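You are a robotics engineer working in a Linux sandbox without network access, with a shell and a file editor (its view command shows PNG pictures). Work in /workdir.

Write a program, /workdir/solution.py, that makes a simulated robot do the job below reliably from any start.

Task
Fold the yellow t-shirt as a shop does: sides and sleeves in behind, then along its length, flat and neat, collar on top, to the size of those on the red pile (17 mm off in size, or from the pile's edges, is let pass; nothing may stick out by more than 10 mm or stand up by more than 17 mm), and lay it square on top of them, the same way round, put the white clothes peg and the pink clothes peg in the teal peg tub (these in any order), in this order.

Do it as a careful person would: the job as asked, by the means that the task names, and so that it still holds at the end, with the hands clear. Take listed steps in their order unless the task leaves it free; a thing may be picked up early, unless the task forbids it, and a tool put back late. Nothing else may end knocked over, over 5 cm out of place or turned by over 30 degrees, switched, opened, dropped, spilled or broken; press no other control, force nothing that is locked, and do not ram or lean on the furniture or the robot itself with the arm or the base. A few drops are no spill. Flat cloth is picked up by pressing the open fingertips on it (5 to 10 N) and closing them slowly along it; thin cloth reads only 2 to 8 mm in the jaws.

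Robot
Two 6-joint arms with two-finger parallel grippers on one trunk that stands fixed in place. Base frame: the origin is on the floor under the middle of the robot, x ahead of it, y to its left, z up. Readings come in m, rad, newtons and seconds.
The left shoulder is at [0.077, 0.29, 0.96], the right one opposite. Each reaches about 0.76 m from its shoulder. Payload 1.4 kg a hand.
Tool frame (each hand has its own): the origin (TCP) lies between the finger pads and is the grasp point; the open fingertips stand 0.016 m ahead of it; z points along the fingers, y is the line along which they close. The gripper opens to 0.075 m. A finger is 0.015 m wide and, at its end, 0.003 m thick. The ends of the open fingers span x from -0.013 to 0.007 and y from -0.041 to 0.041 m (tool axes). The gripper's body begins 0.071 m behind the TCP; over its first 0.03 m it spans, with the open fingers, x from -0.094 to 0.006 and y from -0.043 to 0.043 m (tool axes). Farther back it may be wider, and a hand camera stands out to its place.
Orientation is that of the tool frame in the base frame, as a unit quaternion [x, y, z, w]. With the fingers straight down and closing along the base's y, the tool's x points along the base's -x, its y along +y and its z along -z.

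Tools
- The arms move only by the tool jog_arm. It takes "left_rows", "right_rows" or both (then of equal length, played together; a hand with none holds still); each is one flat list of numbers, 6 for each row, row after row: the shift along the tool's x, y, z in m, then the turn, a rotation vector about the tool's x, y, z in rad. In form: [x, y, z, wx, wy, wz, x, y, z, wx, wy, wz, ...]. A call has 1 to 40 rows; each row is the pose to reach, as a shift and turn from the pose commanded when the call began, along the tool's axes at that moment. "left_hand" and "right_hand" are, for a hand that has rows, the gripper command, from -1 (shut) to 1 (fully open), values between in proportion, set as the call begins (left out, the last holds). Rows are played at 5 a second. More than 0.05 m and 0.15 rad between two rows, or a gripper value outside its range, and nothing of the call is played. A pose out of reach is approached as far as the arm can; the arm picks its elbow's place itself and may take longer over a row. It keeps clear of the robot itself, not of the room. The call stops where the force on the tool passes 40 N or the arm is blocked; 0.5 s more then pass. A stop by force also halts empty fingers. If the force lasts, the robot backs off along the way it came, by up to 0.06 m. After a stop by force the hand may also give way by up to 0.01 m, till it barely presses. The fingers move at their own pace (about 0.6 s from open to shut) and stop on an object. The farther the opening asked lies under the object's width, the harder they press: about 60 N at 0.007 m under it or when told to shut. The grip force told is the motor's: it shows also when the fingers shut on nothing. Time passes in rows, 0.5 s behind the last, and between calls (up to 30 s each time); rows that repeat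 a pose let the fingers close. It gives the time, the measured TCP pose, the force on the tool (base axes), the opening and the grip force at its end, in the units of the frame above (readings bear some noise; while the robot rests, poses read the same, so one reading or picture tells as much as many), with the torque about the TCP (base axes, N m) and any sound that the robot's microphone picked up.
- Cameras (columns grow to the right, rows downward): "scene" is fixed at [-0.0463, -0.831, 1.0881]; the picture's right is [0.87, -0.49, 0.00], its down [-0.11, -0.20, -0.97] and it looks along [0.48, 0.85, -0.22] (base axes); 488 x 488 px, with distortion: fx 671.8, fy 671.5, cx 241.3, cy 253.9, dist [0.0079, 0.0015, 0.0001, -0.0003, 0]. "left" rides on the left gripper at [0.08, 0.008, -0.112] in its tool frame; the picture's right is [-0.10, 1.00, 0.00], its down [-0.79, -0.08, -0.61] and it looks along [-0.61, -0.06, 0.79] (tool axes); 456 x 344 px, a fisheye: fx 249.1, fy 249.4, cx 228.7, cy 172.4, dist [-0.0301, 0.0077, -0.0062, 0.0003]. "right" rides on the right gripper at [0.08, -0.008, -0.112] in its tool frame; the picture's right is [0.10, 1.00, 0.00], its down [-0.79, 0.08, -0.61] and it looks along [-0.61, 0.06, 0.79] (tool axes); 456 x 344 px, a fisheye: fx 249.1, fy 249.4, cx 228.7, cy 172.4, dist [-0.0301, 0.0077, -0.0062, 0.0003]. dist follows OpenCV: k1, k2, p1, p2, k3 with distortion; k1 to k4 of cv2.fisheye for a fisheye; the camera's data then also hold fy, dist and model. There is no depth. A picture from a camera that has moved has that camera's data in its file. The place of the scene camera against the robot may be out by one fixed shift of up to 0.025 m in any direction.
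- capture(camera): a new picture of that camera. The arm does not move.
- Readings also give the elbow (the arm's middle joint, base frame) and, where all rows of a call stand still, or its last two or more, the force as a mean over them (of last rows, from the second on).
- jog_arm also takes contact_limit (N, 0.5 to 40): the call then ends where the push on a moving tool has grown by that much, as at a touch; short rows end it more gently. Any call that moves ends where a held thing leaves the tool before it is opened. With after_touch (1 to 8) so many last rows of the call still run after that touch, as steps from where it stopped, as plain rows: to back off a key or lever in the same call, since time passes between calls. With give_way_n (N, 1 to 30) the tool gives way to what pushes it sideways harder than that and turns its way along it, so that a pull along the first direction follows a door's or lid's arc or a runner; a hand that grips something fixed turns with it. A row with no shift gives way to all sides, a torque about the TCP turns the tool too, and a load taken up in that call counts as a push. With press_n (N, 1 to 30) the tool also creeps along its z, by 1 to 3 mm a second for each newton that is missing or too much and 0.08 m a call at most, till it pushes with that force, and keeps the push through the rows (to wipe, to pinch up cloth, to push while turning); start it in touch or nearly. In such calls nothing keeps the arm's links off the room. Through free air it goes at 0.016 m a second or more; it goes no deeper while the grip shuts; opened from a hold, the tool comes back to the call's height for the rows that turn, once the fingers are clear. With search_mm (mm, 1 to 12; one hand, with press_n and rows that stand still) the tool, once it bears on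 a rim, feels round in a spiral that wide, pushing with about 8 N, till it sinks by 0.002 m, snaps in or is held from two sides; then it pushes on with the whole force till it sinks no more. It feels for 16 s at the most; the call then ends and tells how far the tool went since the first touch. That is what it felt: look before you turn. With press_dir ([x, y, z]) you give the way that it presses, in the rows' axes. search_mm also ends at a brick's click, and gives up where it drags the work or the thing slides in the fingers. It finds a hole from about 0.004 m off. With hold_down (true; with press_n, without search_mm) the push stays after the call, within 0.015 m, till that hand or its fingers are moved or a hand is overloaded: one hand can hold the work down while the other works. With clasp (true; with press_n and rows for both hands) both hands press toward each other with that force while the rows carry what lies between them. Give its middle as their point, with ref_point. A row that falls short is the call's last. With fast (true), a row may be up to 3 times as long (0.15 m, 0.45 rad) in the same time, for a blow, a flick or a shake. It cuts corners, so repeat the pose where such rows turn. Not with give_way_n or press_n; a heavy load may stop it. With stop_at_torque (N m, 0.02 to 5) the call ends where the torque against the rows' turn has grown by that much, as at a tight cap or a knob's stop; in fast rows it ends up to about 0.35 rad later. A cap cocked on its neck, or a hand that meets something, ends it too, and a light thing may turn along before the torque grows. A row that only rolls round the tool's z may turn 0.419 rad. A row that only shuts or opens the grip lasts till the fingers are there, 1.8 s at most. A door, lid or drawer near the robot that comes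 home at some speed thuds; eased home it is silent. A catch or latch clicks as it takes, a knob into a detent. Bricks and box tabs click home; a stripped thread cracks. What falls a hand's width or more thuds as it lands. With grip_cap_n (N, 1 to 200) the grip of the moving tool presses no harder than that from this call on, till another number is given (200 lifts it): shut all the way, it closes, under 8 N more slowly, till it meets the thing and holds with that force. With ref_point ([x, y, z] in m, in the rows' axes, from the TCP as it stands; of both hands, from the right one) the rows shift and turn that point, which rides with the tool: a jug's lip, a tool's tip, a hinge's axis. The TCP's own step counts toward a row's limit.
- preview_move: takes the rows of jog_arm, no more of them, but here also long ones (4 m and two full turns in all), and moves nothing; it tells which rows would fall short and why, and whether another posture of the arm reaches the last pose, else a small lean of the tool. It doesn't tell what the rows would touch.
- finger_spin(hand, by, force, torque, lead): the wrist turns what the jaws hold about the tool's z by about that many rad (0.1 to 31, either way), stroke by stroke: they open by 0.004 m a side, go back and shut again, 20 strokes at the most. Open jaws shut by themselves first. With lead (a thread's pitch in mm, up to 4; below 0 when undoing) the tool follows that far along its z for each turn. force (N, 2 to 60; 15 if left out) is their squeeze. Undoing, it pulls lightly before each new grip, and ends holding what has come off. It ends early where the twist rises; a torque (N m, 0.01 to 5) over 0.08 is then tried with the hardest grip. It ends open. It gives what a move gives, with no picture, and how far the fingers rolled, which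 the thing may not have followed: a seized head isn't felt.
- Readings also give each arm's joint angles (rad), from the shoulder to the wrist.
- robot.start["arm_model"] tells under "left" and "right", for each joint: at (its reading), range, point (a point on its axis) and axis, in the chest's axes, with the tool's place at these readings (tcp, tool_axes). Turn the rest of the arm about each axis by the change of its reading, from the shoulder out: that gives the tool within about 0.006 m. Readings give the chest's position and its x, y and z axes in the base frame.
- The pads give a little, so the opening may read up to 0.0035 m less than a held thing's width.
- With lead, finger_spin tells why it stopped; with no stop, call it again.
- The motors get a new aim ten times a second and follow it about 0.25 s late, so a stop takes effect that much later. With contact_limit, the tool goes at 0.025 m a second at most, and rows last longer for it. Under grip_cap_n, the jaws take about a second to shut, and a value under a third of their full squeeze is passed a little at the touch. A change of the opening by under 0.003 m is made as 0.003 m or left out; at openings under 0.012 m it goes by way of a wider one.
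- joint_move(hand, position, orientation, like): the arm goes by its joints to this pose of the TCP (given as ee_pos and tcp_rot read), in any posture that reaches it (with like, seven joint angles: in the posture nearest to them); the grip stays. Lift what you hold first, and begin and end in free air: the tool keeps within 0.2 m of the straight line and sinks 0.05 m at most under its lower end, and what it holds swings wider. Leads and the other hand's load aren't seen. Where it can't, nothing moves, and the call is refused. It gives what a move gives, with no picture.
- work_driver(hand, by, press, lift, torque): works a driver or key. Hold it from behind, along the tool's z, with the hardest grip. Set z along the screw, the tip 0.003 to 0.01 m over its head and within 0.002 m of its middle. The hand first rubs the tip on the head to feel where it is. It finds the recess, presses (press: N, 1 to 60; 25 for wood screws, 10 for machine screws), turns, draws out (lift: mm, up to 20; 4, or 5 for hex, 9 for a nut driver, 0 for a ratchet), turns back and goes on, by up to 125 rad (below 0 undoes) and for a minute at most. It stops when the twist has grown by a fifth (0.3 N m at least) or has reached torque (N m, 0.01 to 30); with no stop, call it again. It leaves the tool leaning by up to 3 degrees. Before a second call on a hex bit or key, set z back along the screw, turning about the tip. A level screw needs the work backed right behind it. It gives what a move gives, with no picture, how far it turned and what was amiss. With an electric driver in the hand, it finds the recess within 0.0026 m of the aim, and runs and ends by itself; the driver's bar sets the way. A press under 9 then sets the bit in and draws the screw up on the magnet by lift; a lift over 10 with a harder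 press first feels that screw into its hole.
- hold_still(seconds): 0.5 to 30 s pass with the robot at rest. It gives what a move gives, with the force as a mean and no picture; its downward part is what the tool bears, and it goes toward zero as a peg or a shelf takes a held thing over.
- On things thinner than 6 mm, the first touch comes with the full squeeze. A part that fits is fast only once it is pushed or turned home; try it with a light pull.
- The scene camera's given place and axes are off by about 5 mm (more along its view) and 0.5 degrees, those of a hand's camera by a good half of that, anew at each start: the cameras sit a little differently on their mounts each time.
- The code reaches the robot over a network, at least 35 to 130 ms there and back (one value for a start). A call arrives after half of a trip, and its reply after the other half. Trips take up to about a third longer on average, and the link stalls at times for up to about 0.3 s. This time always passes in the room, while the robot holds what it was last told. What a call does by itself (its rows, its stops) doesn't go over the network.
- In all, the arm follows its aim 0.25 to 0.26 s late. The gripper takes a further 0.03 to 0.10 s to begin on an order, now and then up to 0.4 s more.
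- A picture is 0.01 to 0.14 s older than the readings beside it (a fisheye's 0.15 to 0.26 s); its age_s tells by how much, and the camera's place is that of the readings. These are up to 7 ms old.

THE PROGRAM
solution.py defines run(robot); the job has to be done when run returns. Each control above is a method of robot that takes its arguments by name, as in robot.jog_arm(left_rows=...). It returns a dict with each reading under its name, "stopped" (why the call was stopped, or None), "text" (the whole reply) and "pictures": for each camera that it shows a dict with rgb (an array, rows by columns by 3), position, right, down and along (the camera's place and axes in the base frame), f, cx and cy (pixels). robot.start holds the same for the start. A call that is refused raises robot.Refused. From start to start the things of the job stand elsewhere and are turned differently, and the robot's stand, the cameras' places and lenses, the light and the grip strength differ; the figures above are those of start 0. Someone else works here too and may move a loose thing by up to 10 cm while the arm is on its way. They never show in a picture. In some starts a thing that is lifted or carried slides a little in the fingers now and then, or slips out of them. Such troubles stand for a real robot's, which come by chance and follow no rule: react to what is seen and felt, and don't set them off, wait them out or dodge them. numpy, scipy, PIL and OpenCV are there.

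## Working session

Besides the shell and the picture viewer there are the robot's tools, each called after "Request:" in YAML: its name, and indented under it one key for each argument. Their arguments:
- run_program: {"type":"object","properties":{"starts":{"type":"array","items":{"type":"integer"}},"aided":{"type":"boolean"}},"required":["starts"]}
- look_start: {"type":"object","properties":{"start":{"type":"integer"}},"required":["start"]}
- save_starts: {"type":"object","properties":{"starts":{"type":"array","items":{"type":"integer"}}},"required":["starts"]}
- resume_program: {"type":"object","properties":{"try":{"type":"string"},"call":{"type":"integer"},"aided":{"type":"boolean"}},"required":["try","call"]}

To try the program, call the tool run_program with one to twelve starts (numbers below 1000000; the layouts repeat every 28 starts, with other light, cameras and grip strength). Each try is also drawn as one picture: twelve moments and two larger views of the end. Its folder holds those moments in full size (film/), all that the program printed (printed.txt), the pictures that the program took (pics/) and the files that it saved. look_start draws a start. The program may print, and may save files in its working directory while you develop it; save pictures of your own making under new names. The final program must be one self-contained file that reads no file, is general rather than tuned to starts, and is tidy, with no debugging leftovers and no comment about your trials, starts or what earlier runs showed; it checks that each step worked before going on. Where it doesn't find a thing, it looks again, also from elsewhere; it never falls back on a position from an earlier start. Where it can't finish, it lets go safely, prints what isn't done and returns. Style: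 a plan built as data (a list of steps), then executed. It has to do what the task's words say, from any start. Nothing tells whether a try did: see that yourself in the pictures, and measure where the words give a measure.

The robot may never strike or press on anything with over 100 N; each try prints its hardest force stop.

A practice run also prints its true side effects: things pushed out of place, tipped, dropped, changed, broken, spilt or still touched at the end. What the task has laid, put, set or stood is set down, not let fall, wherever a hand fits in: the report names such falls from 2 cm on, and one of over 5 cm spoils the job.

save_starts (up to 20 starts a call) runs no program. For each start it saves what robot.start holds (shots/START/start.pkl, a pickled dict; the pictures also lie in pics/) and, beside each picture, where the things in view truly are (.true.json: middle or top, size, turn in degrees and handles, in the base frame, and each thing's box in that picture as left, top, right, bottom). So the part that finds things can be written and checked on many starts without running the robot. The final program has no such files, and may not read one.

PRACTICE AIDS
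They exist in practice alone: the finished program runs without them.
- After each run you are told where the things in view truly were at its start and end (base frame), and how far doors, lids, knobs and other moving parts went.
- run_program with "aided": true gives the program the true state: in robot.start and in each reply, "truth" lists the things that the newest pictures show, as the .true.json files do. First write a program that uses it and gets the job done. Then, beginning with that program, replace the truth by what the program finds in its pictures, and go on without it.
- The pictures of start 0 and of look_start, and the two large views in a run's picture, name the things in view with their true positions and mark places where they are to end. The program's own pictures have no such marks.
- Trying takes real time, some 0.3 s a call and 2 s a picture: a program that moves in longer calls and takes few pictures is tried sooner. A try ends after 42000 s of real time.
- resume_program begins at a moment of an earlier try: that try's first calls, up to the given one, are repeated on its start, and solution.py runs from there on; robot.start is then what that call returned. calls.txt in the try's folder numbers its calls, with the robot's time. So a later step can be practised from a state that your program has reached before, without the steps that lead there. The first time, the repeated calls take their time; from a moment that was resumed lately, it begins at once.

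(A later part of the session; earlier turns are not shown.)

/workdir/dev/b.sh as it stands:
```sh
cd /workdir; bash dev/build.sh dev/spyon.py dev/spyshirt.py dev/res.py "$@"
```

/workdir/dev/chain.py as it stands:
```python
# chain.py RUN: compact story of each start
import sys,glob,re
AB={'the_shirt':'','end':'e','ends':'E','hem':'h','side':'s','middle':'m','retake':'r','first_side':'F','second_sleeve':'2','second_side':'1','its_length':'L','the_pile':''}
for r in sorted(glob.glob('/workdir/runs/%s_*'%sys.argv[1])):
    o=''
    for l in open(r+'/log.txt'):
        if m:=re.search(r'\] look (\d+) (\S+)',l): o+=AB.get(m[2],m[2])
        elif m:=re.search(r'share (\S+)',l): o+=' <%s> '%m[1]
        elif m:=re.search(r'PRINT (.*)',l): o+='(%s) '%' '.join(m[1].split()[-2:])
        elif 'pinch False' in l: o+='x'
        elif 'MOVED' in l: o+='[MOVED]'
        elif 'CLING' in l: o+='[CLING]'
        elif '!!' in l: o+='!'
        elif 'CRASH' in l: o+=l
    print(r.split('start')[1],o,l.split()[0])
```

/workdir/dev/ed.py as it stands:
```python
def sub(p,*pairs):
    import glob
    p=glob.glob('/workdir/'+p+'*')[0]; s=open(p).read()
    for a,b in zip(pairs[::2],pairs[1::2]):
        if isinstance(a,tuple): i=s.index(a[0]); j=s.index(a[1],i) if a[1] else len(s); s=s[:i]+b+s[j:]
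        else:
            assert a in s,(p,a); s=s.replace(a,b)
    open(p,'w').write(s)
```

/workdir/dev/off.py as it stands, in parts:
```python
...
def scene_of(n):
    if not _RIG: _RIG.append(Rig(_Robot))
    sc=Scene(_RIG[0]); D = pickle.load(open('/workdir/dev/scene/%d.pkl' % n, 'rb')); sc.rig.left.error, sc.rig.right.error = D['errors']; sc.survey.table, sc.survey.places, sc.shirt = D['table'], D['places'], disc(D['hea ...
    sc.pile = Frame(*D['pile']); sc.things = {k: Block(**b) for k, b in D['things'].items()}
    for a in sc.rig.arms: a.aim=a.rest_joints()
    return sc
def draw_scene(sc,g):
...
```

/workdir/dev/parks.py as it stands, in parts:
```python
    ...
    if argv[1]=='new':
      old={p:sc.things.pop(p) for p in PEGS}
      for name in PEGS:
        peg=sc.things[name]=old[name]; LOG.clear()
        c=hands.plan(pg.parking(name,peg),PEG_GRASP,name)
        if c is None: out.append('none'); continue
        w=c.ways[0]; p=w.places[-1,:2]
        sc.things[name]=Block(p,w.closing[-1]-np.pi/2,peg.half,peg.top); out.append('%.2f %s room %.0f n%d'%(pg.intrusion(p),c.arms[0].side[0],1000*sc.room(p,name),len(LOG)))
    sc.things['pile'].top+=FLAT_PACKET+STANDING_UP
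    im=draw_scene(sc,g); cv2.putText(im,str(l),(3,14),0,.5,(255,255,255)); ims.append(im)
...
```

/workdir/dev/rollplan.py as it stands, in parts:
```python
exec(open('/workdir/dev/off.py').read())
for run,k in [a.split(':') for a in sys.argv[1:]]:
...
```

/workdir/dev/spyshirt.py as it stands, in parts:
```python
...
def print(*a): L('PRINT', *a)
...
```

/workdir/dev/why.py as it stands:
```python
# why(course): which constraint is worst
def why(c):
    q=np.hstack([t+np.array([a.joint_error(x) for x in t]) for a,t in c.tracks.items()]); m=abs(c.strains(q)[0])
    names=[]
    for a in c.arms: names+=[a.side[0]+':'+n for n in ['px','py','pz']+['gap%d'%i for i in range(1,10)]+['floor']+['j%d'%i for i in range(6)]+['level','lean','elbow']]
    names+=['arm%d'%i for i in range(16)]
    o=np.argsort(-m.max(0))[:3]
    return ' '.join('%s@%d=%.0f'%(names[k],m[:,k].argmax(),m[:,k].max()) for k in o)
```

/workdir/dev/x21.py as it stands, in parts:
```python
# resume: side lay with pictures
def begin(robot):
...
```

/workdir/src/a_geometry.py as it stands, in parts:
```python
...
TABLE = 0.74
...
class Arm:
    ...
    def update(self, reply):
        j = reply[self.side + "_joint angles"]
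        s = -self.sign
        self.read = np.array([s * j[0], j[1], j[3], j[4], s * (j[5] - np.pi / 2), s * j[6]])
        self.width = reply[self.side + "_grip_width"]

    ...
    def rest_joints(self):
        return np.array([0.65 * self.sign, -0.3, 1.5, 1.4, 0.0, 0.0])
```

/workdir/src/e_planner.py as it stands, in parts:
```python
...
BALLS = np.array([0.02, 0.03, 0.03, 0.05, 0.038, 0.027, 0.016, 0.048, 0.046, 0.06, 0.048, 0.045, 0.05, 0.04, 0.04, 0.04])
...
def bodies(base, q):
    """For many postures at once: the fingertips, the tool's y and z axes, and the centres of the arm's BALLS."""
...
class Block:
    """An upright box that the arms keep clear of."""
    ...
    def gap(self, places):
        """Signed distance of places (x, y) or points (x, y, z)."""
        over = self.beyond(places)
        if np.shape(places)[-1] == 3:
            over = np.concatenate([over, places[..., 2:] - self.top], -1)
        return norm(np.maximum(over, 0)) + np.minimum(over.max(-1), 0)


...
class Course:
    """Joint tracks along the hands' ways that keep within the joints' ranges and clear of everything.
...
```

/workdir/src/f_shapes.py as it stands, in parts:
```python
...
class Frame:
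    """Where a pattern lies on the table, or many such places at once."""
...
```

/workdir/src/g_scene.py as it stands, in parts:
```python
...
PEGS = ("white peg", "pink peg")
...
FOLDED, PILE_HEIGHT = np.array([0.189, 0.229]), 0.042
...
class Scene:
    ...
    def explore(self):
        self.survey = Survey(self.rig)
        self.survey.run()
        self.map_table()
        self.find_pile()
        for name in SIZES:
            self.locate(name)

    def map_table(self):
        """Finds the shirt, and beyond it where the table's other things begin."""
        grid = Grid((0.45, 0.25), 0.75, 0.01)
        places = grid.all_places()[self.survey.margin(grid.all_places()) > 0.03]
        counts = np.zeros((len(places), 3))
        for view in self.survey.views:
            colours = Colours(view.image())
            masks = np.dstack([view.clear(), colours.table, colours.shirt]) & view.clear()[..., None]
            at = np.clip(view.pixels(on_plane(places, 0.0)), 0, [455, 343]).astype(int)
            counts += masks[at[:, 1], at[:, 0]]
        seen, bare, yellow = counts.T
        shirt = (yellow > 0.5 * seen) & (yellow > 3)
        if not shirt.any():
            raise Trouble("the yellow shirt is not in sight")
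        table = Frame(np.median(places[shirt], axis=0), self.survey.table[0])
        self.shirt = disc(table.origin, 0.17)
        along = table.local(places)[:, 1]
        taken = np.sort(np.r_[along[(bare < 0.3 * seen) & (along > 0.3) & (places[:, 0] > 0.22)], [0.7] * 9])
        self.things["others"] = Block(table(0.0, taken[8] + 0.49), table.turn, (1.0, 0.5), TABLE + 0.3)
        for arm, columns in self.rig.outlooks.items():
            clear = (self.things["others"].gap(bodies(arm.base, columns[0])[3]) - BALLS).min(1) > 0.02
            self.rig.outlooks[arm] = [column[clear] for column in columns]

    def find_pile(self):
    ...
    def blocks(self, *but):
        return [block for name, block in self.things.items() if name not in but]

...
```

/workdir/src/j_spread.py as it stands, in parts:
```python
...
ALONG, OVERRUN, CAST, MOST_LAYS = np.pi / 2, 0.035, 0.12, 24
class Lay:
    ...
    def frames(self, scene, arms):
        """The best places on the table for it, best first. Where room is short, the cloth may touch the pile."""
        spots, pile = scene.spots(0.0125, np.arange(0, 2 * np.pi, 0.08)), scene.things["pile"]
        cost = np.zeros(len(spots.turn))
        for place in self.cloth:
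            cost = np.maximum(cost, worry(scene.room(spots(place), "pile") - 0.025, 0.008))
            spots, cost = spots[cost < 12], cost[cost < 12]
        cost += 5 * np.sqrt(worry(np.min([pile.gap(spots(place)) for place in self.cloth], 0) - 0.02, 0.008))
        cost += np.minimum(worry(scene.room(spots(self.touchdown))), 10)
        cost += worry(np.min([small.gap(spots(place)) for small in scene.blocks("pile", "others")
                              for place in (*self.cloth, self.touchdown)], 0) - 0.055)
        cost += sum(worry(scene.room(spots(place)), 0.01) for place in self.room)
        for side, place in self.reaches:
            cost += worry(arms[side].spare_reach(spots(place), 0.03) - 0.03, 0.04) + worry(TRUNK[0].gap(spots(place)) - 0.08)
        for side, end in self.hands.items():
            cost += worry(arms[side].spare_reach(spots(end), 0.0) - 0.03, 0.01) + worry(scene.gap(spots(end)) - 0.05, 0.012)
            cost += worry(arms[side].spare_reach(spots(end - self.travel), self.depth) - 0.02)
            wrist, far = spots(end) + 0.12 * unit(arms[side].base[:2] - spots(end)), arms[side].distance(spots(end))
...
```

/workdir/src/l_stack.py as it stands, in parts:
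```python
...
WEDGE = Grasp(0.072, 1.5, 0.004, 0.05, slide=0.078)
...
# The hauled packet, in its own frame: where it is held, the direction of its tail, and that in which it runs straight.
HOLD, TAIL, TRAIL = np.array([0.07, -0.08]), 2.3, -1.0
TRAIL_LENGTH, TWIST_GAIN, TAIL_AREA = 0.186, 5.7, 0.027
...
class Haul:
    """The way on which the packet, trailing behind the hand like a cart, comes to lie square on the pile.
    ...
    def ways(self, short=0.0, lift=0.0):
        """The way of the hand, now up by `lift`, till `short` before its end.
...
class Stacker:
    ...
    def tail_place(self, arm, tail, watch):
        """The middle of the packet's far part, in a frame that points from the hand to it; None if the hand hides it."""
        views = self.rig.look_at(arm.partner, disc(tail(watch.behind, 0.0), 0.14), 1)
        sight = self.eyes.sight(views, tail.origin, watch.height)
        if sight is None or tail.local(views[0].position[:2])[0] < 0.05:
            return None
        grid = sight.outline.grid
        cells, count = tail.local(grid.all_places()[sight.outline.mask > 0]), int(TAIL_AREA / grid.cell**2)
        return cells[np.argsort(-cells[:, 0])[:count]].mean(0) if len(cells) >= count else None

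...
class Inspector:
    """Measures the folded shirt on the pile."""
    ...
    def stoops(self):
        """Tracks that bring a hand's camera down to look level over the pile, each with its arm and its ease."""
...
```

```bash
cd /workdir; python3 - <<'E'
exec(open('dev/ed.py').read())
sub('src/g','''        self.map_table()
        self.find_pile()''','''        self.map_table()
        self.map_surroundings()
        self.find_pile()''',
'''        for arm, columns in self.rig.outlooks.items():
            clear = (self.things["others"].gap(bodies(arm.base, columns[0])[3]) - BALLS).min(1) > 0.02
''','''
    def map_surroundings(self):
        """Leaves room for furniture at the table's right end, and drops the postures that come too near anything."""
        turn, front, right = self.survey.table[:3]
        self.things["furniture"] = Block(Frame((0.0, 0.0), turn)(front + 0.5, right - 0.31), turn, (0.3, 0.3), TABLE + 0.12)
        for (arm, columns), name in itertools.product(list(self.rig.outlooks.items()), ["others"]):
            balls = bodies(arm.base, columns[0])[3]
            clear = (np.minimum(self.things["others"].gap(balls), self.things["furniture"].gap(balls)) - BALLS).min(1) > 0.02
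''')
sub('src/g','''        for (arm, columns), name in itertools.product(list(self.rig.outlooks.items()), ["others"]):''','''        for arm, columns in self.rig.outlooks.items():''')
sub('src/j','scene.blocks("pile", "others")','scene.blocks("pile", "others", "furniture")')
sub('src/l','np.array([0.07, -0.08]), 2.3','np.array([0.072, -0.077]), 2.3')
s=open('dev/off.py').read()
s=s.replace("    for a in sc.rig.arms: a.aim=a.rest_joints()\n    return sc","    o=dict(sc.rig.outlooks); sc.map_surroundings(); sc.rig.outlooks=o\n    if os.environ.get('NOF'): del sc.things['furniture']\n    for a in sc.rig.arms: a.aim=a.rest_joints()\n    return sc")
open('dev/off.py','w').write(s)
s=open('dev/spyon.py').read()
s=s.replace("sc.things = {k: Block(**b) for k, b in D['things'].items()}","sc.things = {k: Block(**b) for k, b in D['things'].items()}; sc.map_surroundings()")
open('dev/spyon.py','w').write(s)
E
sed -n 20,50p src/j_spread.py; head -5 dev/off.py; (time python3 dev/parks.py new 0 1 2 3 4 5 6 7 8 9 10 11 12 13 > /tmp/p1.txt 2>&1) & (python3 dev/parks.py new 14 15 16 17 18 19 20 21 22 23 24 25 26 27 > /tmp/p2.txt 2>&1); wait; cut -c1-260 /tmp/p1.txt /tmp/p2.txt
```

```text
        self.travel = np.array([self.depth + 0.05, 0.0])

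    def frames(self, scene, arms):
        """The best places on the table for it, best first. Where room is short, the cloth may touch the pile."""
        spots, pile = scene.spots(0.0125, np.arange(0, 2 * np.pi, 0.08)), scene.things["pile"]
        cost = np.zeros(len(spots.turn))
        for place in self.cloth:
            cost = np.maximum(cost, worry(scene.room(spots(place), "pile") - 0.025, 0.008))
            spots, cost = spots[cost < 12], cost[cost < 12]
        cost += 5 * np.sqrt(worry(np.min([pile.gap(spots(place)) for place in self.cloth], 0) - 0.02, 0.008))
        cost += np.minimum(worry(scene.room(spots(self.touchdown))), 10)
        cost += worry(np.min([small.gap(spots(place)) for small in scene.blocks("pile", "others", "furniture")
                              for place in (*self.cloth, self.touchdown)], 0) - 0.055)
        cost += sum(worry(scene.room(spots(place)), 0.01) for place in self.room)
        for side, place in self.reaches:
            cost += worry(arms[side].spare_reach(spots(place), 0.03) - 0.03, 0.04) + worry(TRUNK[0].gap(spots(place)) - 0.08)
        for side, end in self.hands.items():
            cost += worry(arms[side].spare_reach(spots(end), 0.0) - 0.03, 0.01) + worry(scene.gap(spots(end)) - 0.05, 0.012)
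            cost += worry(arms[side].spare_reach(spots(end - self.travel), self.depth) - 0.02)
            wrist, far = spots(end) + 0.12 * unit(arms[side].base[:2] - spots(end)), arms[side].distance(spots(end))
            cost += worry(scene.gap(wrist)) * np.clip((far - 0.55) / 0.2, 0, 1)
            cost += worry(np.maximum(0.67 - far, TRUNK[0].gap(spots(end)) - 0.11), 0.006)
            for place in (spots(end), spots(end - self.travel)):
                cost += worry(TRUNK[0].gap(place) - 0.07) + worry(scene.things["others"].gap(place) - 0.06)
        for side, place, closing, twist in self.pinches:
            cost += worry(arms[side].spare_pinch(spots(place), spots.turn + closing, twist) - 0.01, 0.012)
            cost += worry(scene.gap(spots(place)) - 0.045, 0.012) + worry(pile.gap(spots(place)) - 0.02, 0.004)
        if len(self.hands) == 2:
            gap = spots(self.hands["left"]) - spots(self.hands["right"])
            cost += worry(gap[:, 1] - 0.1)
        for _ in range(5 if len(cost) else 0):
# offline access to the sources and to saved looks
import glob,pickle,os,sys
exec(''.join(open(f).read() for f in sorted(glob.glob('/workdir/src/[a-y]_*.py'))))
def save(name, img): cv2.imwrite('/workdir/pics/'+name + '.png', np.clip(img[..., ::-1], 0, 255).astype(np.uint8))
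_S=pickle.load(open('/workdir/shots/0/start.pkl','rb'))
0 336 ['-0.16 r room 69 n2', '-0.17 r room 64 n2', '1 r2', '1 r1']
1 337 ['-0.14 r room 66 n2', '-0.15 r room 50 n2', '1 r1', '1 r4']
2 366 ['0.02 r room 39 n2', '0.03 r room 32 n2', '1 r3', '1 r1']
3 367 ['-0.15 r room 53 n3', '-0.16 r room 52 n6', '1 r1', '1 r2']
4 312 ['-0.12 r room 44 n2', '-0.05 r room 47 n2', '1 r2', '1 r3']
5 397 ['-0.07 l room 49 n2', '-0.16 l room 42 n2', '1 l2', '1 l2']
6 342 ['-0.12 r room 56 n2', '-0.02 r room 37 n6', '1 r2', '5 r1']
7 315 ['-0.18 r room 84 n2', '-0.19 r room 75 n2', '1 r1', '1 r1']
8 372 ['-0.10 r room 32 n3', '-0.01 r room 22 n2', '1 r3', '1 r2']
9 373 ['-0.20 r room 80 n2', '-0.16 r room 70 n2', '1 r1', '1 r1']
10 374 ['-0.11 r room 51 n2', 'none', '1 r4', '64 l!(l:py@11=65 l:px@11=61 l:pz@13=54)']
11 319 ['-0.14 r room 69 n2', '-0.08 r room 56 n2', '1 r1', '1 r2']
12 320 ['-0.18 r room 78 n2', '-0.18 r room 69 n2', '1 r1', '1 r1']
13 349 ['-0.03 r room 35 n2', '-0.01 r room 42 n2', '1 r2', '1 r1']
14 322 ['-0.13 r room 51 n2', '-0.10 r room 52 n2', '1 r2', '1 r1']
15 351 ['-0.14 l room 74 n2', '-0.07 l room 58 n2', '1 l1', '1 l2']
16 324 ['-0.02 r room 45 n2', '0.02 r room 43 n2', '1 r2', '1 r2']
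17 213 ['-0.09 r room 60 n2', '-0.07 r room 46 n2', '1 r2', '1 r2']
18 270 ['-0.14 l room 46 n3', '-0.05 l room 50 n2', '1 l3', '1 l1']
19 327 ['-0.12 r room 49 n2', 'none', '1 r1', '38 r4']
20 328 ['-0.20 r room 83 n2', '-0.20 r room 82 n2', '1 r1', '1 r1']
21 357 ['-0.19 r room 77 n2', '-0.19 r room 66 n2', '1 r1', '1 r1']
22 330 ['-0.11 r room 36 n2', '0.02 r room 26 n2', '1 r2', '1 r1']
23 359 ['-0.20 r room 88 n2', '-0.20 r room 75 n2', '1 r1', '1 r1']
24 332 ['-0.19 r room 85 n2', '-0.21 r room 63 n2', '1 r1', '1 r1']
25 361 ['-0.16 r room 64 n4', '-0.16 r room 59 n2', '1 r3', '1 r3']
26 362 ['-0.11 r room 41 n2', '-0.11 r room 42 n2', '1 r1', '1 r3']
27 363 ['-0.13 r room 52 n5', '-0.06 r room 47 n7', '1 r1', '1 r3']
real	0m41.927s
user	0m41.269s
sys	0m0.127s
```

```bash
cd /workdir; grep -n "scene/" dev/spy*.py | cut -c1-220; python3 - <<'E'
import pickle,glob
for n in (374,327):
    D=pickle.load(open('dev/scene/%d.pkl'%n,'rb')); print(n,D['table'].round(3),{k:(v['centre'].round(3),round(v['turn'],2)) for k,v in D['things'].items()})
E
python3 dev/parks.py new 10 19 | cut -c1-200; NOF=1 python3 dev/parks.py new 10 19 | cut -c1-200;  ls dev/scene | tr '\n' ' ' | sed 's/.pkl//g' | cut -c1-1500
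```

```text
dev/spyon.py:27:    sv = sc.survey; pickle.dump(dict(errors=[a.error for a in sc.rig.arms], table=sv.table, places=sv.places, heap=sc.shirt.mean(0), pile=(sc.pile.origin, sc.pile.turn), things={k: vars(b) for k, b in sc.
dev/spyon.py:29:    D = pickle.load(open('/workdir/dev/scene/%d.pkl' % n, 'rb')); sc.rig.left.error, sc.rig.right.error = D['errors']; sc.survey.table, sc.survey.places, sc.shirt = D['table'], D['places'], disc(D['heap']
374 [ 0.03   0.216 -0.395  0.924  0.009] {'others': (array([0.501, 1.105]), np.float64(0.03)), 'pile': (array([ 0.522, -0.219]), np.float64(4.97)), 'white peg': (array([ 0.38 , -0.329]), np.float64(-0.78)), 'pink peg': (array([ 0.654, -0.328]), np.float64(0.65)), 'tub': (array([ 0.285, -0.305]), np.float64(-1.51))}
327 [ 0.013  0.316 -0.397  1.027  0.014] {'others': (array([0.508, 1.096]), np.float64(0.01)), 'pile': (array([ 0.612, -0.218]), np.float64(5.12)), 'white peg': (array([ 0.475, -0.339]), np.float64(0.85)), 'pink peg': (array([ 0.696, -0.339]), np.float64(-0.09)), 'tub': (array([ 0.397, -0.312]), np.float64(1.43))}
10 374 ['-0.11 r room 51 n2', 'none', '1 r4', '64 l!(l:py@11=65 l:px@11=61 l:pz@13=54)']
19 327 ['-0.12 r room 49 n2', 'none', '1 r1', '38 r4']
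10 374 ['-0.11 r room 51 n2', '-0.11 r room 46 n4', '1 r4', '1 r3']
19 327 ['-0.12 r room 49 n2', 'none', '1 r1', '29 r4']
0 1 100 104 11 111 112 113 114 117 118 119 12 123 127 128 13 130 131 136 14 140 141 142 143 144 146 147 148 149 15 150 151 153 154 156 157 159 16 160 161 162 163 164 165 166 167 168 169 17 170 171 172 173 174 175 176 177 178 179 18 180 181 182 184 185 187 188 189 19 190 191 192 193 196 197 198 199 2 20 200 201 202 203 207 208 21 210 211 212 213 214 215 216 217 218 219 22 220 226 229 239 24 240 242 246 248 25 253 254 257 26 267 270 282 285 29 295 3 302 304 309 31 310 312 313 314 315 319 32 320 322 323 324 327 328 330 332 336 337 338 341 342 349 35 351 357 359 361 362 363 366 367 369 37 372 373 374 38 39 397 4 40 42 47 48 49 5 50 51 52 53 54 55 56 57 59 6 60 62 64 66 67 68 69 72 76 8 84 85 87 88 90 92 94 95 97 p0.pk p1.pk p100.pk p11.pk p111.pk p112.pk p113.pk p114.pk p12.pk p123.pk p128.pk p13.pk p14.pk p140.pk p141.pk p142.pk p143.pk p144.pk p146.pk p147.pk p15.pk p150.pk p151.pk p154.pk p156.pk p16.pk p17.pk p18.pk p198.pk p2.pk p20.pk p211.pk p29.pk p3.pk p31.pk p35.pk p37.pk p38.pk p39.pk p4.pk p42.pk p47.pk p49.pk p5.pk p50.pk p51.pk p53.pk p55.pk p56.pk p57.pk p59.pk p6.pk p60.pk p62.pk p64.pk p66.pk p67.pk p68.pk p69.pk p72.pk p76.pk p8.pk p84.pk p85.pk p90.pk p94.pk p95.pk 
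```

```bash
cd /workdir; ls shots/10 shots/10/pics; python3 -c "
import json;d=json.load(open('shots/10/pics/000_scene.true.json'));print(str(d)[:900])"
```

```text
shots/10:
pics
start.pkl

shots/10/pics:
000_left.json
000_left.png
000_left.true.json
000_right.json
000_right.png
000_right.true.json
000_scene.json
000_scene.png
000_scene.true.json
{'time_s': 0.0, 'things': [{'name': 'yellow t-shirt', 'centre': [0.532, 0.137, 0.766], 'corners': [[0.471, 0.057, 0.771], [0.633, 0.049, 0.747], [0.563, 0.247, 0.748], [0.419, 0.169, 0.745]], 'top_z': 0.813, 'own_corners': [[0.55, 0.131, 0.741], [0.514, 0.187, 0.741], [0.491, 0.223, 0.745], [0.6, 0.065, 0.741]], 'lies_open': 0.24, 'neck': [0.528, 0.252, 0.741], 'box': [-14, 384, 210, 509]}, {'name': 'white clothes peg', 'centre': [0.404, -0.076, 0.748], 'size': [0.07, 0.021, 0.016], 'yaw': 179.0, 'tilt': 0, 'foot_top_z': [0.74, 0.756], 'box': [98, 360, 153, 386]}, {'name': 'teal peg tub', 'top': [0.277, -0.319, 0.744], 'size': [0.1, 0.066], 'yaw': -89.0}, {'name': 'pink clothes peg', 'centre': [0.276, -0.098, 0.748], 'size': [0.07, 0.021, 0.016], 'yaw': -15.0, 'tilt': 0, 'foot_top_z': [0.74, 0.756], 'box': [181, 338, 230, 357]}, {'name': 'teal peg tub', 'centre': [0.277, -0.319, 0.76], '
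```

```bash
cd /workdir; python3 - <<'E'
s=open('dev/parks.py').read()
s=s.replace("      old={p:sc.things.pop(p) for p in PEGS}\n","""      old={p:sc.things.pop(p) for p in PEGS}
      import json
      for f in glob.glob('/workdir/shots/%d/pics/*.true.json'%l):
        for t in json.load(open(f))['things']:
          k=t['name'].replace('clothes ','')
          if k in PEGS: old[k]=Block(t['centre'][:2],np.radians(t['yaw']),old[k].half,old[k].top)
      sc.things.update(old)
""")
open('dev/parks.py','w').write(s)
E
(python3 dev/parks.py new 14 15 16 17 18 19 20 21 22 23 24 25 26 27 > /tmp/p2.txt 2>&1; cp pics/tmp.png /tmp/b.png) ; python3 dev/parks.py new 0 1 2 3 4 5 6 7 8 9 10 11 12 13 > /tmp/p1.txt 2>&1;  cut -c1-260 /tmp/p1.txt /tmp/p2.txt; python3 -c "
import cv2,numpy as np
cv2.imwrite('pics/tmp.png',np.vstack([cv2.imread('pics/tmp.png'),cv2.imread('/tmp/b.png')]))"
```

```text
0 336 ['-0.16 r room 69 n2', '-0.17 r room 64 n2', '1 r2', '1 r1']
1 337 ['-0.14 r room 66 n2', '-0.15 r room 50 n2', '1 r1', '1 r4']
2 366 ['0.03 r room 32 n2', '0.02 r room 39 n2', '1 r1', '1 r3']
3 367 ['-0.15 r room 53 n3', '-0.16 r room 52 n6', '1 r1', '1 r2']
4 312 ['-0.12 r room 44 n2', '-0.05 r room 47 n2', '1 r2', '1 r3']
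5 397 ['-0.07 l room 49 n2', '-0.16 l room 42 n2', '1 l2', '1 l2']
6 342 ['-0.12 r room 56 n2', '-0.02 r room 37 n6', '1 r2', '5 r1']
7 315 ['-0.18 r room 84 n2', '-0.19 r room 75 n2', '1 r1', '1 r1']
8 372 ['-0.10 r room 32 n3', '-0.01 r room 22 n2', '1 r3', '1 r2']
9 373 ['-0.20 r room 80 n2', '-0.16 r room 70 n2', '1 r1', '1 r1']
10 374 ['-0.11 r room 51 n2', '-0.05 r room 30 n7', '1 r4', '1 r3']
11 319 ['-0.14 r room 69 n2', '-0.08 r room 56 n2', '1 r1', '1 r2']
12 320 ['-0.18 r room 78 n2', '-0.18 r room 69 n2', '1 r1', '1 r1']
13 349 ['-0.03 r room 35 n2', '-0.01 r room 42 n2', '1 r2', '1 r1']
14 322 ['-0.13 r room 51 n2', '-0.10 r room 52 n2', '1 r2', '1 r1']
15 351 ['-0.14 l room 72 n2', '-0.07 l room 58 n2', '1 l1', '1 l2']
16 324 ['-0.02 r room 45 n2', '0.02 r room 43 n2', '1 r2', '1 r2']
17 213 ['-0.09 r room 60 n2', '-0.07 r room 46 n2', '1 r2', '1 r2']
18 270 ['-0.14 l room 46 n3', '-0.05 l room 50 n2', '1 l3', '1 l1']
19 327 ['-0.12 r room 49 n2', '0.00 r room 42 n6', '1 r1', '1 r1']
20 328 ['-0.20 r room 83 n2', '-0.20 r room 82 n2', '1 r1', '1 r1']
21 357 ['-0.19 r room 77 n2', '-0.19 r room 66 n2', '1 r1', '1 r1']
22 330 ['-0.11 r room 36 n2', '0.02 r room 26 n2', '1 r2', '1 r1']
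23 359 ['-0.20 r room 88 n2', '-0.20 r room 75 n2', '1 r1', '1 r1']
24 332 ['-0.19 r room 85 n2', '-0.21 r room 63 n2', '1 r1', '1 r1']
25 361 ['-0.16 r room 64 n4', '-0.16 r room 59 n2', '1 r3', '1 r3']
26 362 ['-0.11 r room 41 n2', '-0.11 r room 42 n2', '1 r1', '1 r3']
27 363 ['-0.13 r room 52 n5', '-0.06 r room 47 n7', '1 r1', '1 r3']
```

View /workdir/pics/tmp.png

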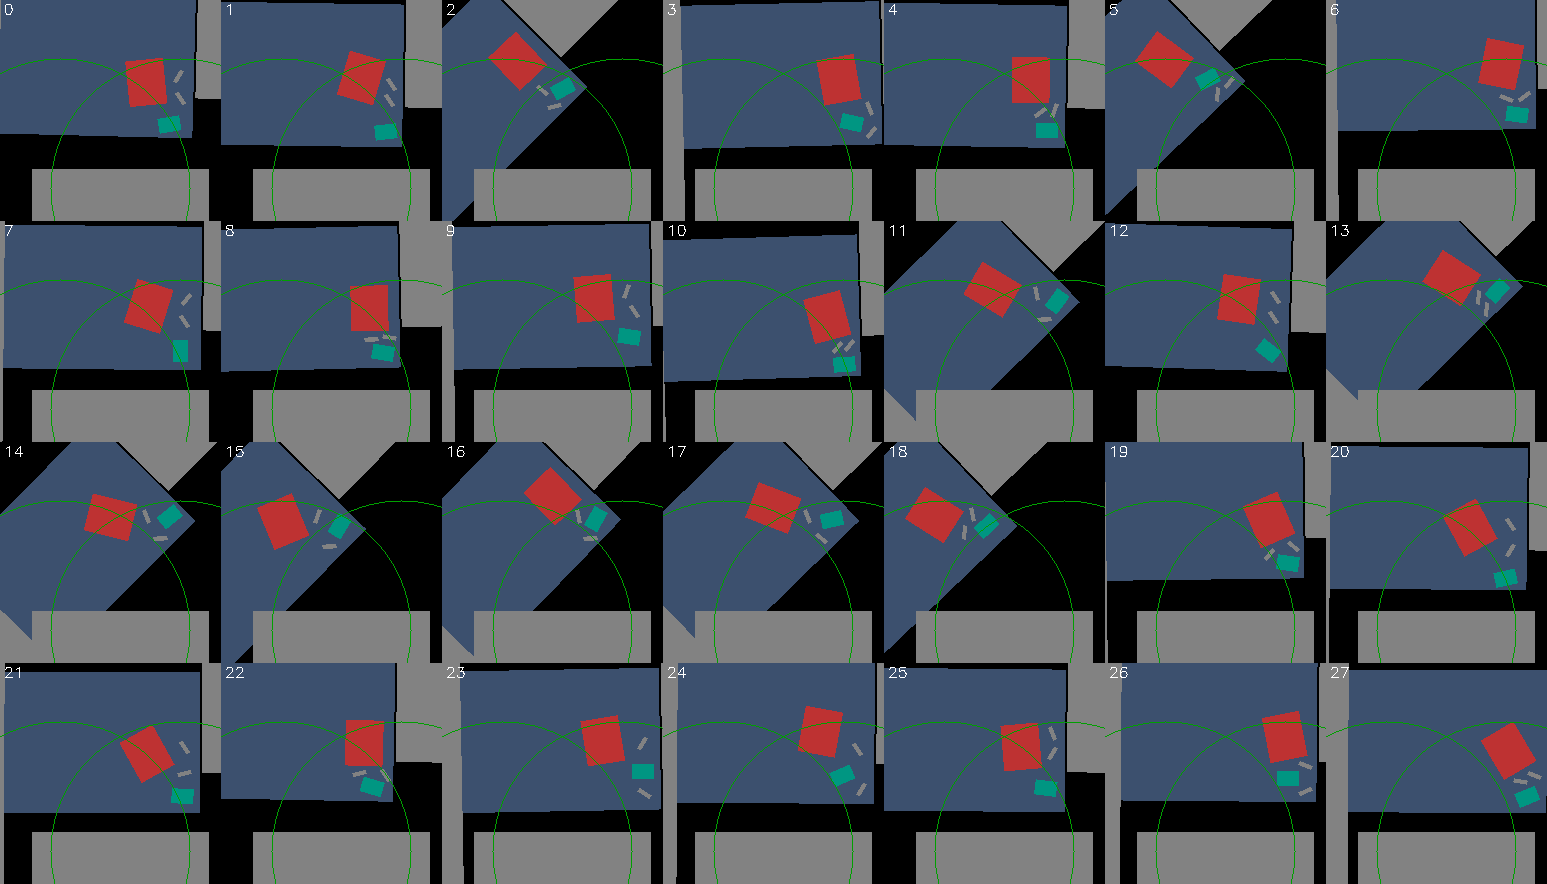

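```bash
cd /workdir; cat > dev/furn.py <<'E'
import sys; argv=sys.argv; sys.argv=argv[:1]
exec(open('/workdir/dev/mock.py').read().split('def to_packet')[0])
ns={}
for f in sorted(glob.glob('/workdir/dev/scene/[0-9]*.pkl'),key=lambda f:int(os.path.basename(f)[:-4])):
    n=int(os.path.basename(f)[:-4]); ns[n%28]=n
for l in sorted(ns)[int(argv[1])::2]:
    sc=scene_of(ns[l]); rig=sc.rig; sc.things['pile'].top=TABLE+PILE_HEIGHT
    for p in PEGS: sc.things.pop(p)
    F=sc.things['furniture']; out=[]
    ins=Inspector(rig,sc,None,None); n1=len(list(ins.stoops())); del sc.things['furniture']; n0=len(list(ins.stoops()))
    start=Frame(Frame(sc.pile(HOLD),sc.pile.turn+TRAIL)(-0.3,0.0),sc.pile.turn)
    for arm in rig.arms:
      g=[]
      for askew in (0.15,-0.35):
        h=Haul(sc,arm,start,ALONG+askew); c=Course(h.ways(),sc.blocks(),WEDGE)
        g.append('%.0f%s'%(1000*(F.gap(bodies(arm.base,c.tracks[arm][-3:])[3])-BALLS).min(),'' if c.sound else '!'))
      out.append(arm.side[0]+' '+' '.join(g))
    print(l,'stoops',n0,n1,out,flush=True)
E
python3 dev/furn.py 0 > /tmp/p1.txt 2>&1 & python3 dev/furn.py 1 > /tmp/p2.txt 2>&1; wait; sort -n /tmp/p1.txt /tmp/p2.txt | cut -c1-200; python3 dev/chain.py 069 | grep -A6 -E "^(369|397)" | cut -c1-700 | head -30
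```

```text
0 stoops 22 20 ['l 124 136', 'r 78! 146!']
1 stoops 27 25 ['l 95! 128!', 'r 109! 156!']
2 stoops 28 28 ['l 37 69', 'r 21! 31!']
3 stoops 28 27 ['l 162! 161!', 'r 5 65']
4 stoops 25 21 ['l 49! 75!', 'r 20! 75!']
5 stoops 26 26 ['l 70 65', 'r 60! 107!']
6 stoops 26 25 ['l 153! 152!', 'r 40! 95!']
7 stoops 22 20 ['l 158! 218!', 'r 172! 207!']
8 stoops 20 17 ['l 53! 75', 'r 31! 77!']
9 stoops 30 30 ['l 160! 185!', 'r 97! 142!']
10 stoops 17 17 ['l 69 68', 'r -11 44']
11 stoops 45 45 ['l 173 170', 'r 39! 90!']
12 stoops 28 25 ['l 100! 162!', 'r 117! 170!']
13 stoops 41 41 ['l 185! 179', 'r 60! 94!']
14 stoops 45 45 ['l 184 179', 'r 25 51']
15 stoops 25 25 ['l 175 239', 'r 183! 210!']
16 stoops 34 34 ['l 110 104', 'r 39! 49!']
17 stoops 44 44 ['l 182 179', 'r 24! 53!']
18 stoops 29 29 ['l 77 110', 'r 84! 132!']
19 stoops 29 28 ['l 96 97', 'r -30 22']
20 stoops 21 20 ['l 131 133', 'r 33 71']
21 stoops 18 18 ['l 111 111', 'r 11 54']
22 stoops 22 17 ['l 42! 80!', 'r 28! 90!']
23 stoops 28 28 ['l 189! 174!', 'r 66 127']
24 stoops 26 25 ['l 188! 193!', 'r 118! 170!']
25 stoops 21 18 ['l 64 98', 'r 47! 99!']
26 stoops 18 16 ['l 147! 146!', 'r -21 26']
27 stoops 24 24 ['l 161! 163!', 'r -38 -10']
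369 (be seen) eEhssF(folded neatly) eeE!!xheeeeeeEeEssF(folded neatly) eE!!xe!!xexheeEsF(folded neatly) eEeEsF(folded neatly) exEEssF22(of reach) seEeE(wall)  [8452|1814|c1007]
372 eEhssF22L <0.68> (Done.)  [2187|541|c366]
373 eEseEeEssF22L <0.93> (pile's size) meEeEsexExEeEssF(folded neatly) eEssF22L <0.93> (pile's edges) mexEEeEseEeEeE(wall)  [8482|1758|c1023]
374 eeEeEssF(folded neatly) eEhsF22L <1.07> (pile's edges) meEsF22L <1.36> (pile's edges) meEsF22L <0.86> [MOVED]xx!xx!xx(the tub) (the tub)  [6975|1439|c868]
397 eEhssF22(of reach) sF22L!!!(the pile) meEeEhxssF(folded neatly) eEssF22(of reach) seEsF22L!!!(the pile) meEeEs(wall)  [8409|1682|c902]
```

```bash
cd /workdir; cat > dev/chest.py <<'E'
import sys,json,pickle,glob,os,cv2,numpy as np
d0,gap,top=map(float,sys.argv[1:4])
ns={}
for f in sorted(glob.glob('/workdir/dev/scene/[0-9]*.pkl'),key=lambda f:int(os.path.basename(f)[:-4])):
    n=int(os.path.basename(f)[:-4]); ns[n%28]=n
ims=[]
for l in range(28):
    S=pickle.load(open('shots/%d/start.pkl'%l,'rb')); T=pickle.load(open('dev/scene/%d.pkl'%ns[l],'rb'))['table']
    p=S['pictures']['scene']; c,s=np.cos(T[0]),np.sin(T[0])
    def px(d,a,h):
        P=np.array([c*(T[1]+d)-s*(T[2]-a),s*(T[1]+d)+c*(T[2]-a),.74+h])-np.array(p['position'])
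        z=P@p['along']; return np.array([p['cx']+p['f']*(P@p['right'])/z,p['cy']+p['f']*(P@p['down'])/z]),z
    u,z=px(d0,gap,top)
    if z<0.3 or not (0<u[0]<p['rgb'].shape[1] and 0<u[1]<p['rgb'].shape[0]): continue
    k=2.0; M=np.float32([[k,0,200-k*u[0]],[0,k,150-k*u[1]]]); im=cv2.warpAffine(p['rgb'][...,::-1].copy(),M,(400,360),flags=cv2.INTER_CUBIC)
    f=lambda *a: tuple((M@np.r_[px(*a)[0],1]).astype(int))
    for e in ((d0+.4,gap,top),(d0,gap+.4,top),(d0,gap,0)): cv2.line(im,f(d0,gap,top),f(*e),(0,255,0),1)
    cv2.line(im,f(0,0,0),f(.7,0,0),(0,255,255),1)
    cv2.putText(im,str(l),(5,20),0,.7,(0,0,255),2); ims.append(im)
ims=ims[:12]
while len(ims)%4: ims.append(ims[0]*0)
cv2.imwrite('pics/tmp.png',np.vstack([np.hstack(ims[i:i+4]) for i in range(0,len(ims),4)]))
E
python3 dev/chest.py 0.285 0.02 0.09
```

```text
(no output)
```

View /workdir/pics/tmp.png

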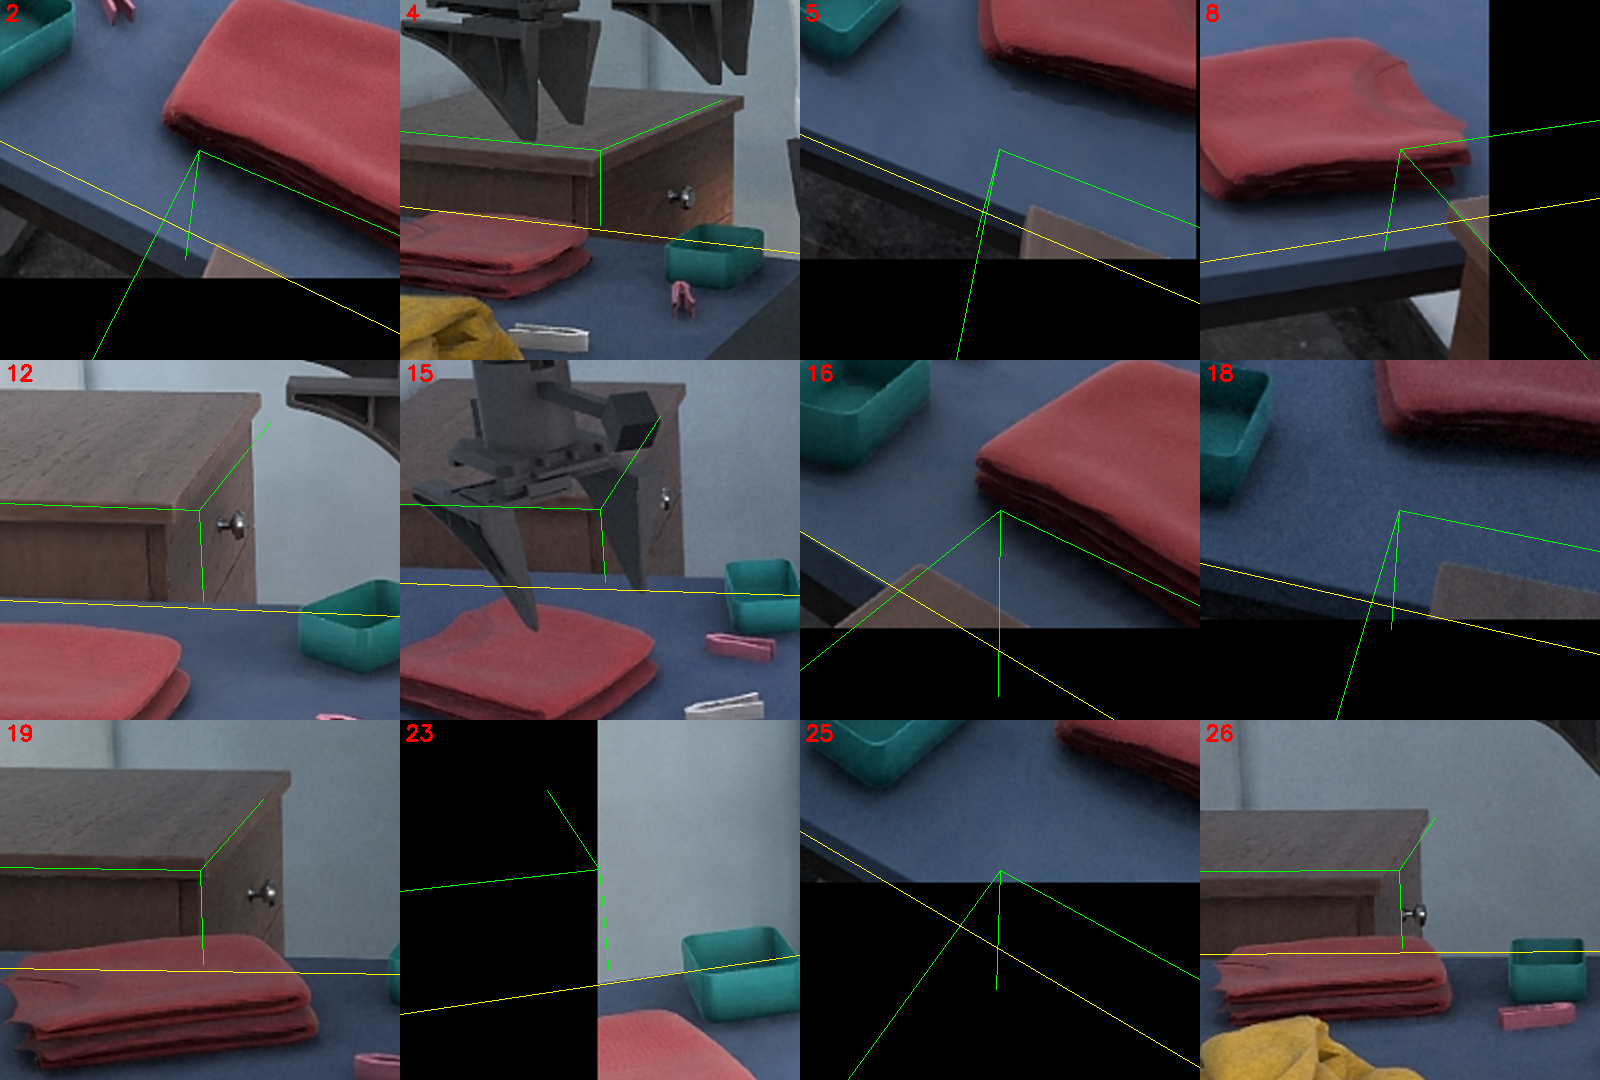

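```bash
cd /workdir; python3 - <<'E'
import sys,json,pickle,glob,os,cv2,numpy as np
from scipy.optimize import least_squares
ns={}
for f in sorted(glob.glob('/workdir/dev/scene/[0-9]*.pkl'),key=lambda f:int(os.path.basename(f)[:-4])):
    n=int(os.path.basename(f)[:-4]); ns[n%28]=n
obs={2:(220,243),4:(200,152),5:(230,207),8:(250,203),12:(175,143),16:(118,204),18:(240,202),19:(203,140),26:(185,150)}
D={l:(pickle.load(open('shots/%d/start.pkl'%l,'rb'))['pictures']['scene'],pickle.load(open('dev/scene/%d.pkl'%ns[l],'rb'))['table']) for l in obs}
def px(l,d,a,h):
    p,T=D[l]; c,s=np.cos(T[0]),np.sin(T[0])
    P=np.array([c*(T[1]+d)-s*(T[2]-a),s*(T[1]+d)+c*(T[2]-a),.74+h])-np.array(p['position'])
    z=P@p['along']; return np.array([p['cx']+p['f']*(P@p['right'])/z,p['cy']+p['f']*(P@p['down'])/z])
f=lambda x: np.concatenate([2*(px(l,*x)-px(l,.285,.02,.09))+(200,150)-obs[l] for l in obs])
r=least_squares(f,[.285,.02,.09]); print(r.x,r.fun.round(0))
E
```

```text
[0.30205391 0.07005146 0.09392809] [-19. -23.   5. -14. -12.  18.   9. -21.  19. -11.  35.  24. -25.   5.
 -11.  -6.   5. -11.]
```

```bash
cd /workdir; python3 - <<'E'
exec(open('dev/ed.py').read())
sub('src/g','(front + 0.5, right - 0.31), turn, (0.3, 0.3), TABLE + 0.12)','(front + 0.575, right - 0.35), turn, (0.3, 0.3), TABLE + 0.11)')
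E
python3 dev/furn.py 0 > /tmp/p1.txt 2>&1 & python3 dev/furn.py 1 > /tmp/p2.txt 2>&1; wait; sort -n /tmp/p1.txt /tmp/p2.txt | cut -c1-200 | grep -E "^(3|10|19|21|26|27) "; python3 dev/parks.py new 14 15 16 17 18 19 20 21 22 23 24 25 26 27 > /tmp/p2.txt 2>&1 & python3 dev/parks.py new 0 1 2 3 4 5 6 7 8 9 10 11 12 13 > /tmp/p1.txt 2>&1; wait;  cut -c1-260 /tmp/p1.txt /tmp/p2.txt
```

```text
3 stoops 28 28 ['l 212! 211!', 'r 83 147']
10 stoops 17 17 ['l 139 133', 'r 65 119']
19 stoops 29 29 ['l 153 150', 'r 42 106']
21 stoops 18 18 ['l 179 178', 'r 70 131']
26 stoops 18 18 ['l 198! 198!', 'r 48 111']
27 stoops 24 24 ['l 209! 209!', 'r 14 75']
0 336 ['-0.16 r room 69 n2', '-0.17 r room 64 n2', '1 r2', '1 r1']
1 337 ['-0.14 r room 66 n2', '-0.15 r room 50 n2', '1 r1', '1 r1']
2 366 ['0.03 r room 32 n2', '0.02 r room 39 n2', '1 r1', '1 r3']
3 367 ['-0.15 r room 53 n3', '-0.15 r room 57 n3', '1 r1', '1 r1']
4 312 ['-0.12 r room 44 n2', '-0.05 r room 47 n2', '1 r3', '1 r3']
5 397 ['-0.07 l room 49 n2', '-0.16 l room 42 n2', '1 l2', '1 l2']
6 342 ['-0.12 r room 56 n2', '-0.13 r room 46 n3', '1 r1', '1 r1']
7 315 ['-0.18 r room 84 n2', '-0.19 r room 75 n2', '1 r1', '1 r1']
8 372 ['-0.10 r room 32 n3', '-0.01 r room 22 n2', '1 r3', '1 r2']
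9 373 ['-0.20 r room 80 n2', '-0.16 r room 70 n2', '1 r1', '1 r1']
10 374 ['-0.11 r room 51 n2', '-0.05 r room 30 n7', '1 r4', '1 r3']
11 319 ['-0.14 r room 69 n2', '-0.08 r room 56 n2', '1 r1', '1 r2']
12 320 ['-0.18 r room 78 n2', '-0.18 r room 69 n2', '1 r1', '1 r1']
13 349 ['-0.03 r room 35 n2', '-0.01 r room 42 n2', '1 r2', '1 r1']
14 322 ['-0.13 r room 51 n2', '-0.10 r room 52 n2', '1 r2', '1 r1']
15 351 ['-0.14 l room 72 n2', '-0.07 l room 58 n2', '1 l1', '1 l2']
16 324 ['-0.02 r room 45 n2', '0.02 r room 43 n2', '1 r2', '1 r2']
17 213 ['-0.09 r room 60 n2', '-0.07 r room 46 n2', '1 r2', '1 r2']
18 270 ['-0.14 l room 46 n3', '-0.05 l room 50 n2', '1 l3', '1 l1']
19 327 ['-0.12 r room 49 n2', '0.00 r room 42 n6', '1 r1', '1 r1']
20 328 ['-0.20 r room 83 n2', '-0.20 r room 82 n2', '1 r1', '1 r1']
21 357 ['-0.19 r room 77 n2', '-0.19 r room 66 n2', '1 r1', '1 r1']
22 330 ['-0.11 r room 36 n2', '0.02 r room 26 n2', '1 r2', '1 r1']
23 359 ['-0.20 r room 88 n2', '-0.20 r room 75 n2', '1 r1', '1 r1']
24 332 ['-0.19 r room 85 n2', '-0.21 r room 63 n2', '1 r1', '1 r1']
25 361 ['-0.16 r room 64 n2', '-0.16 r room 56 n2', '1 r1', '1 r1']
26 362 ['-0.11 r room 41 n2', '-0.11 r room 42 n2', '1 r1', '1 r1']
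27 363 ['-0.13 r room 52 n4', '-0.04 r room 45 n8', '1 r1', '1 r3']
```

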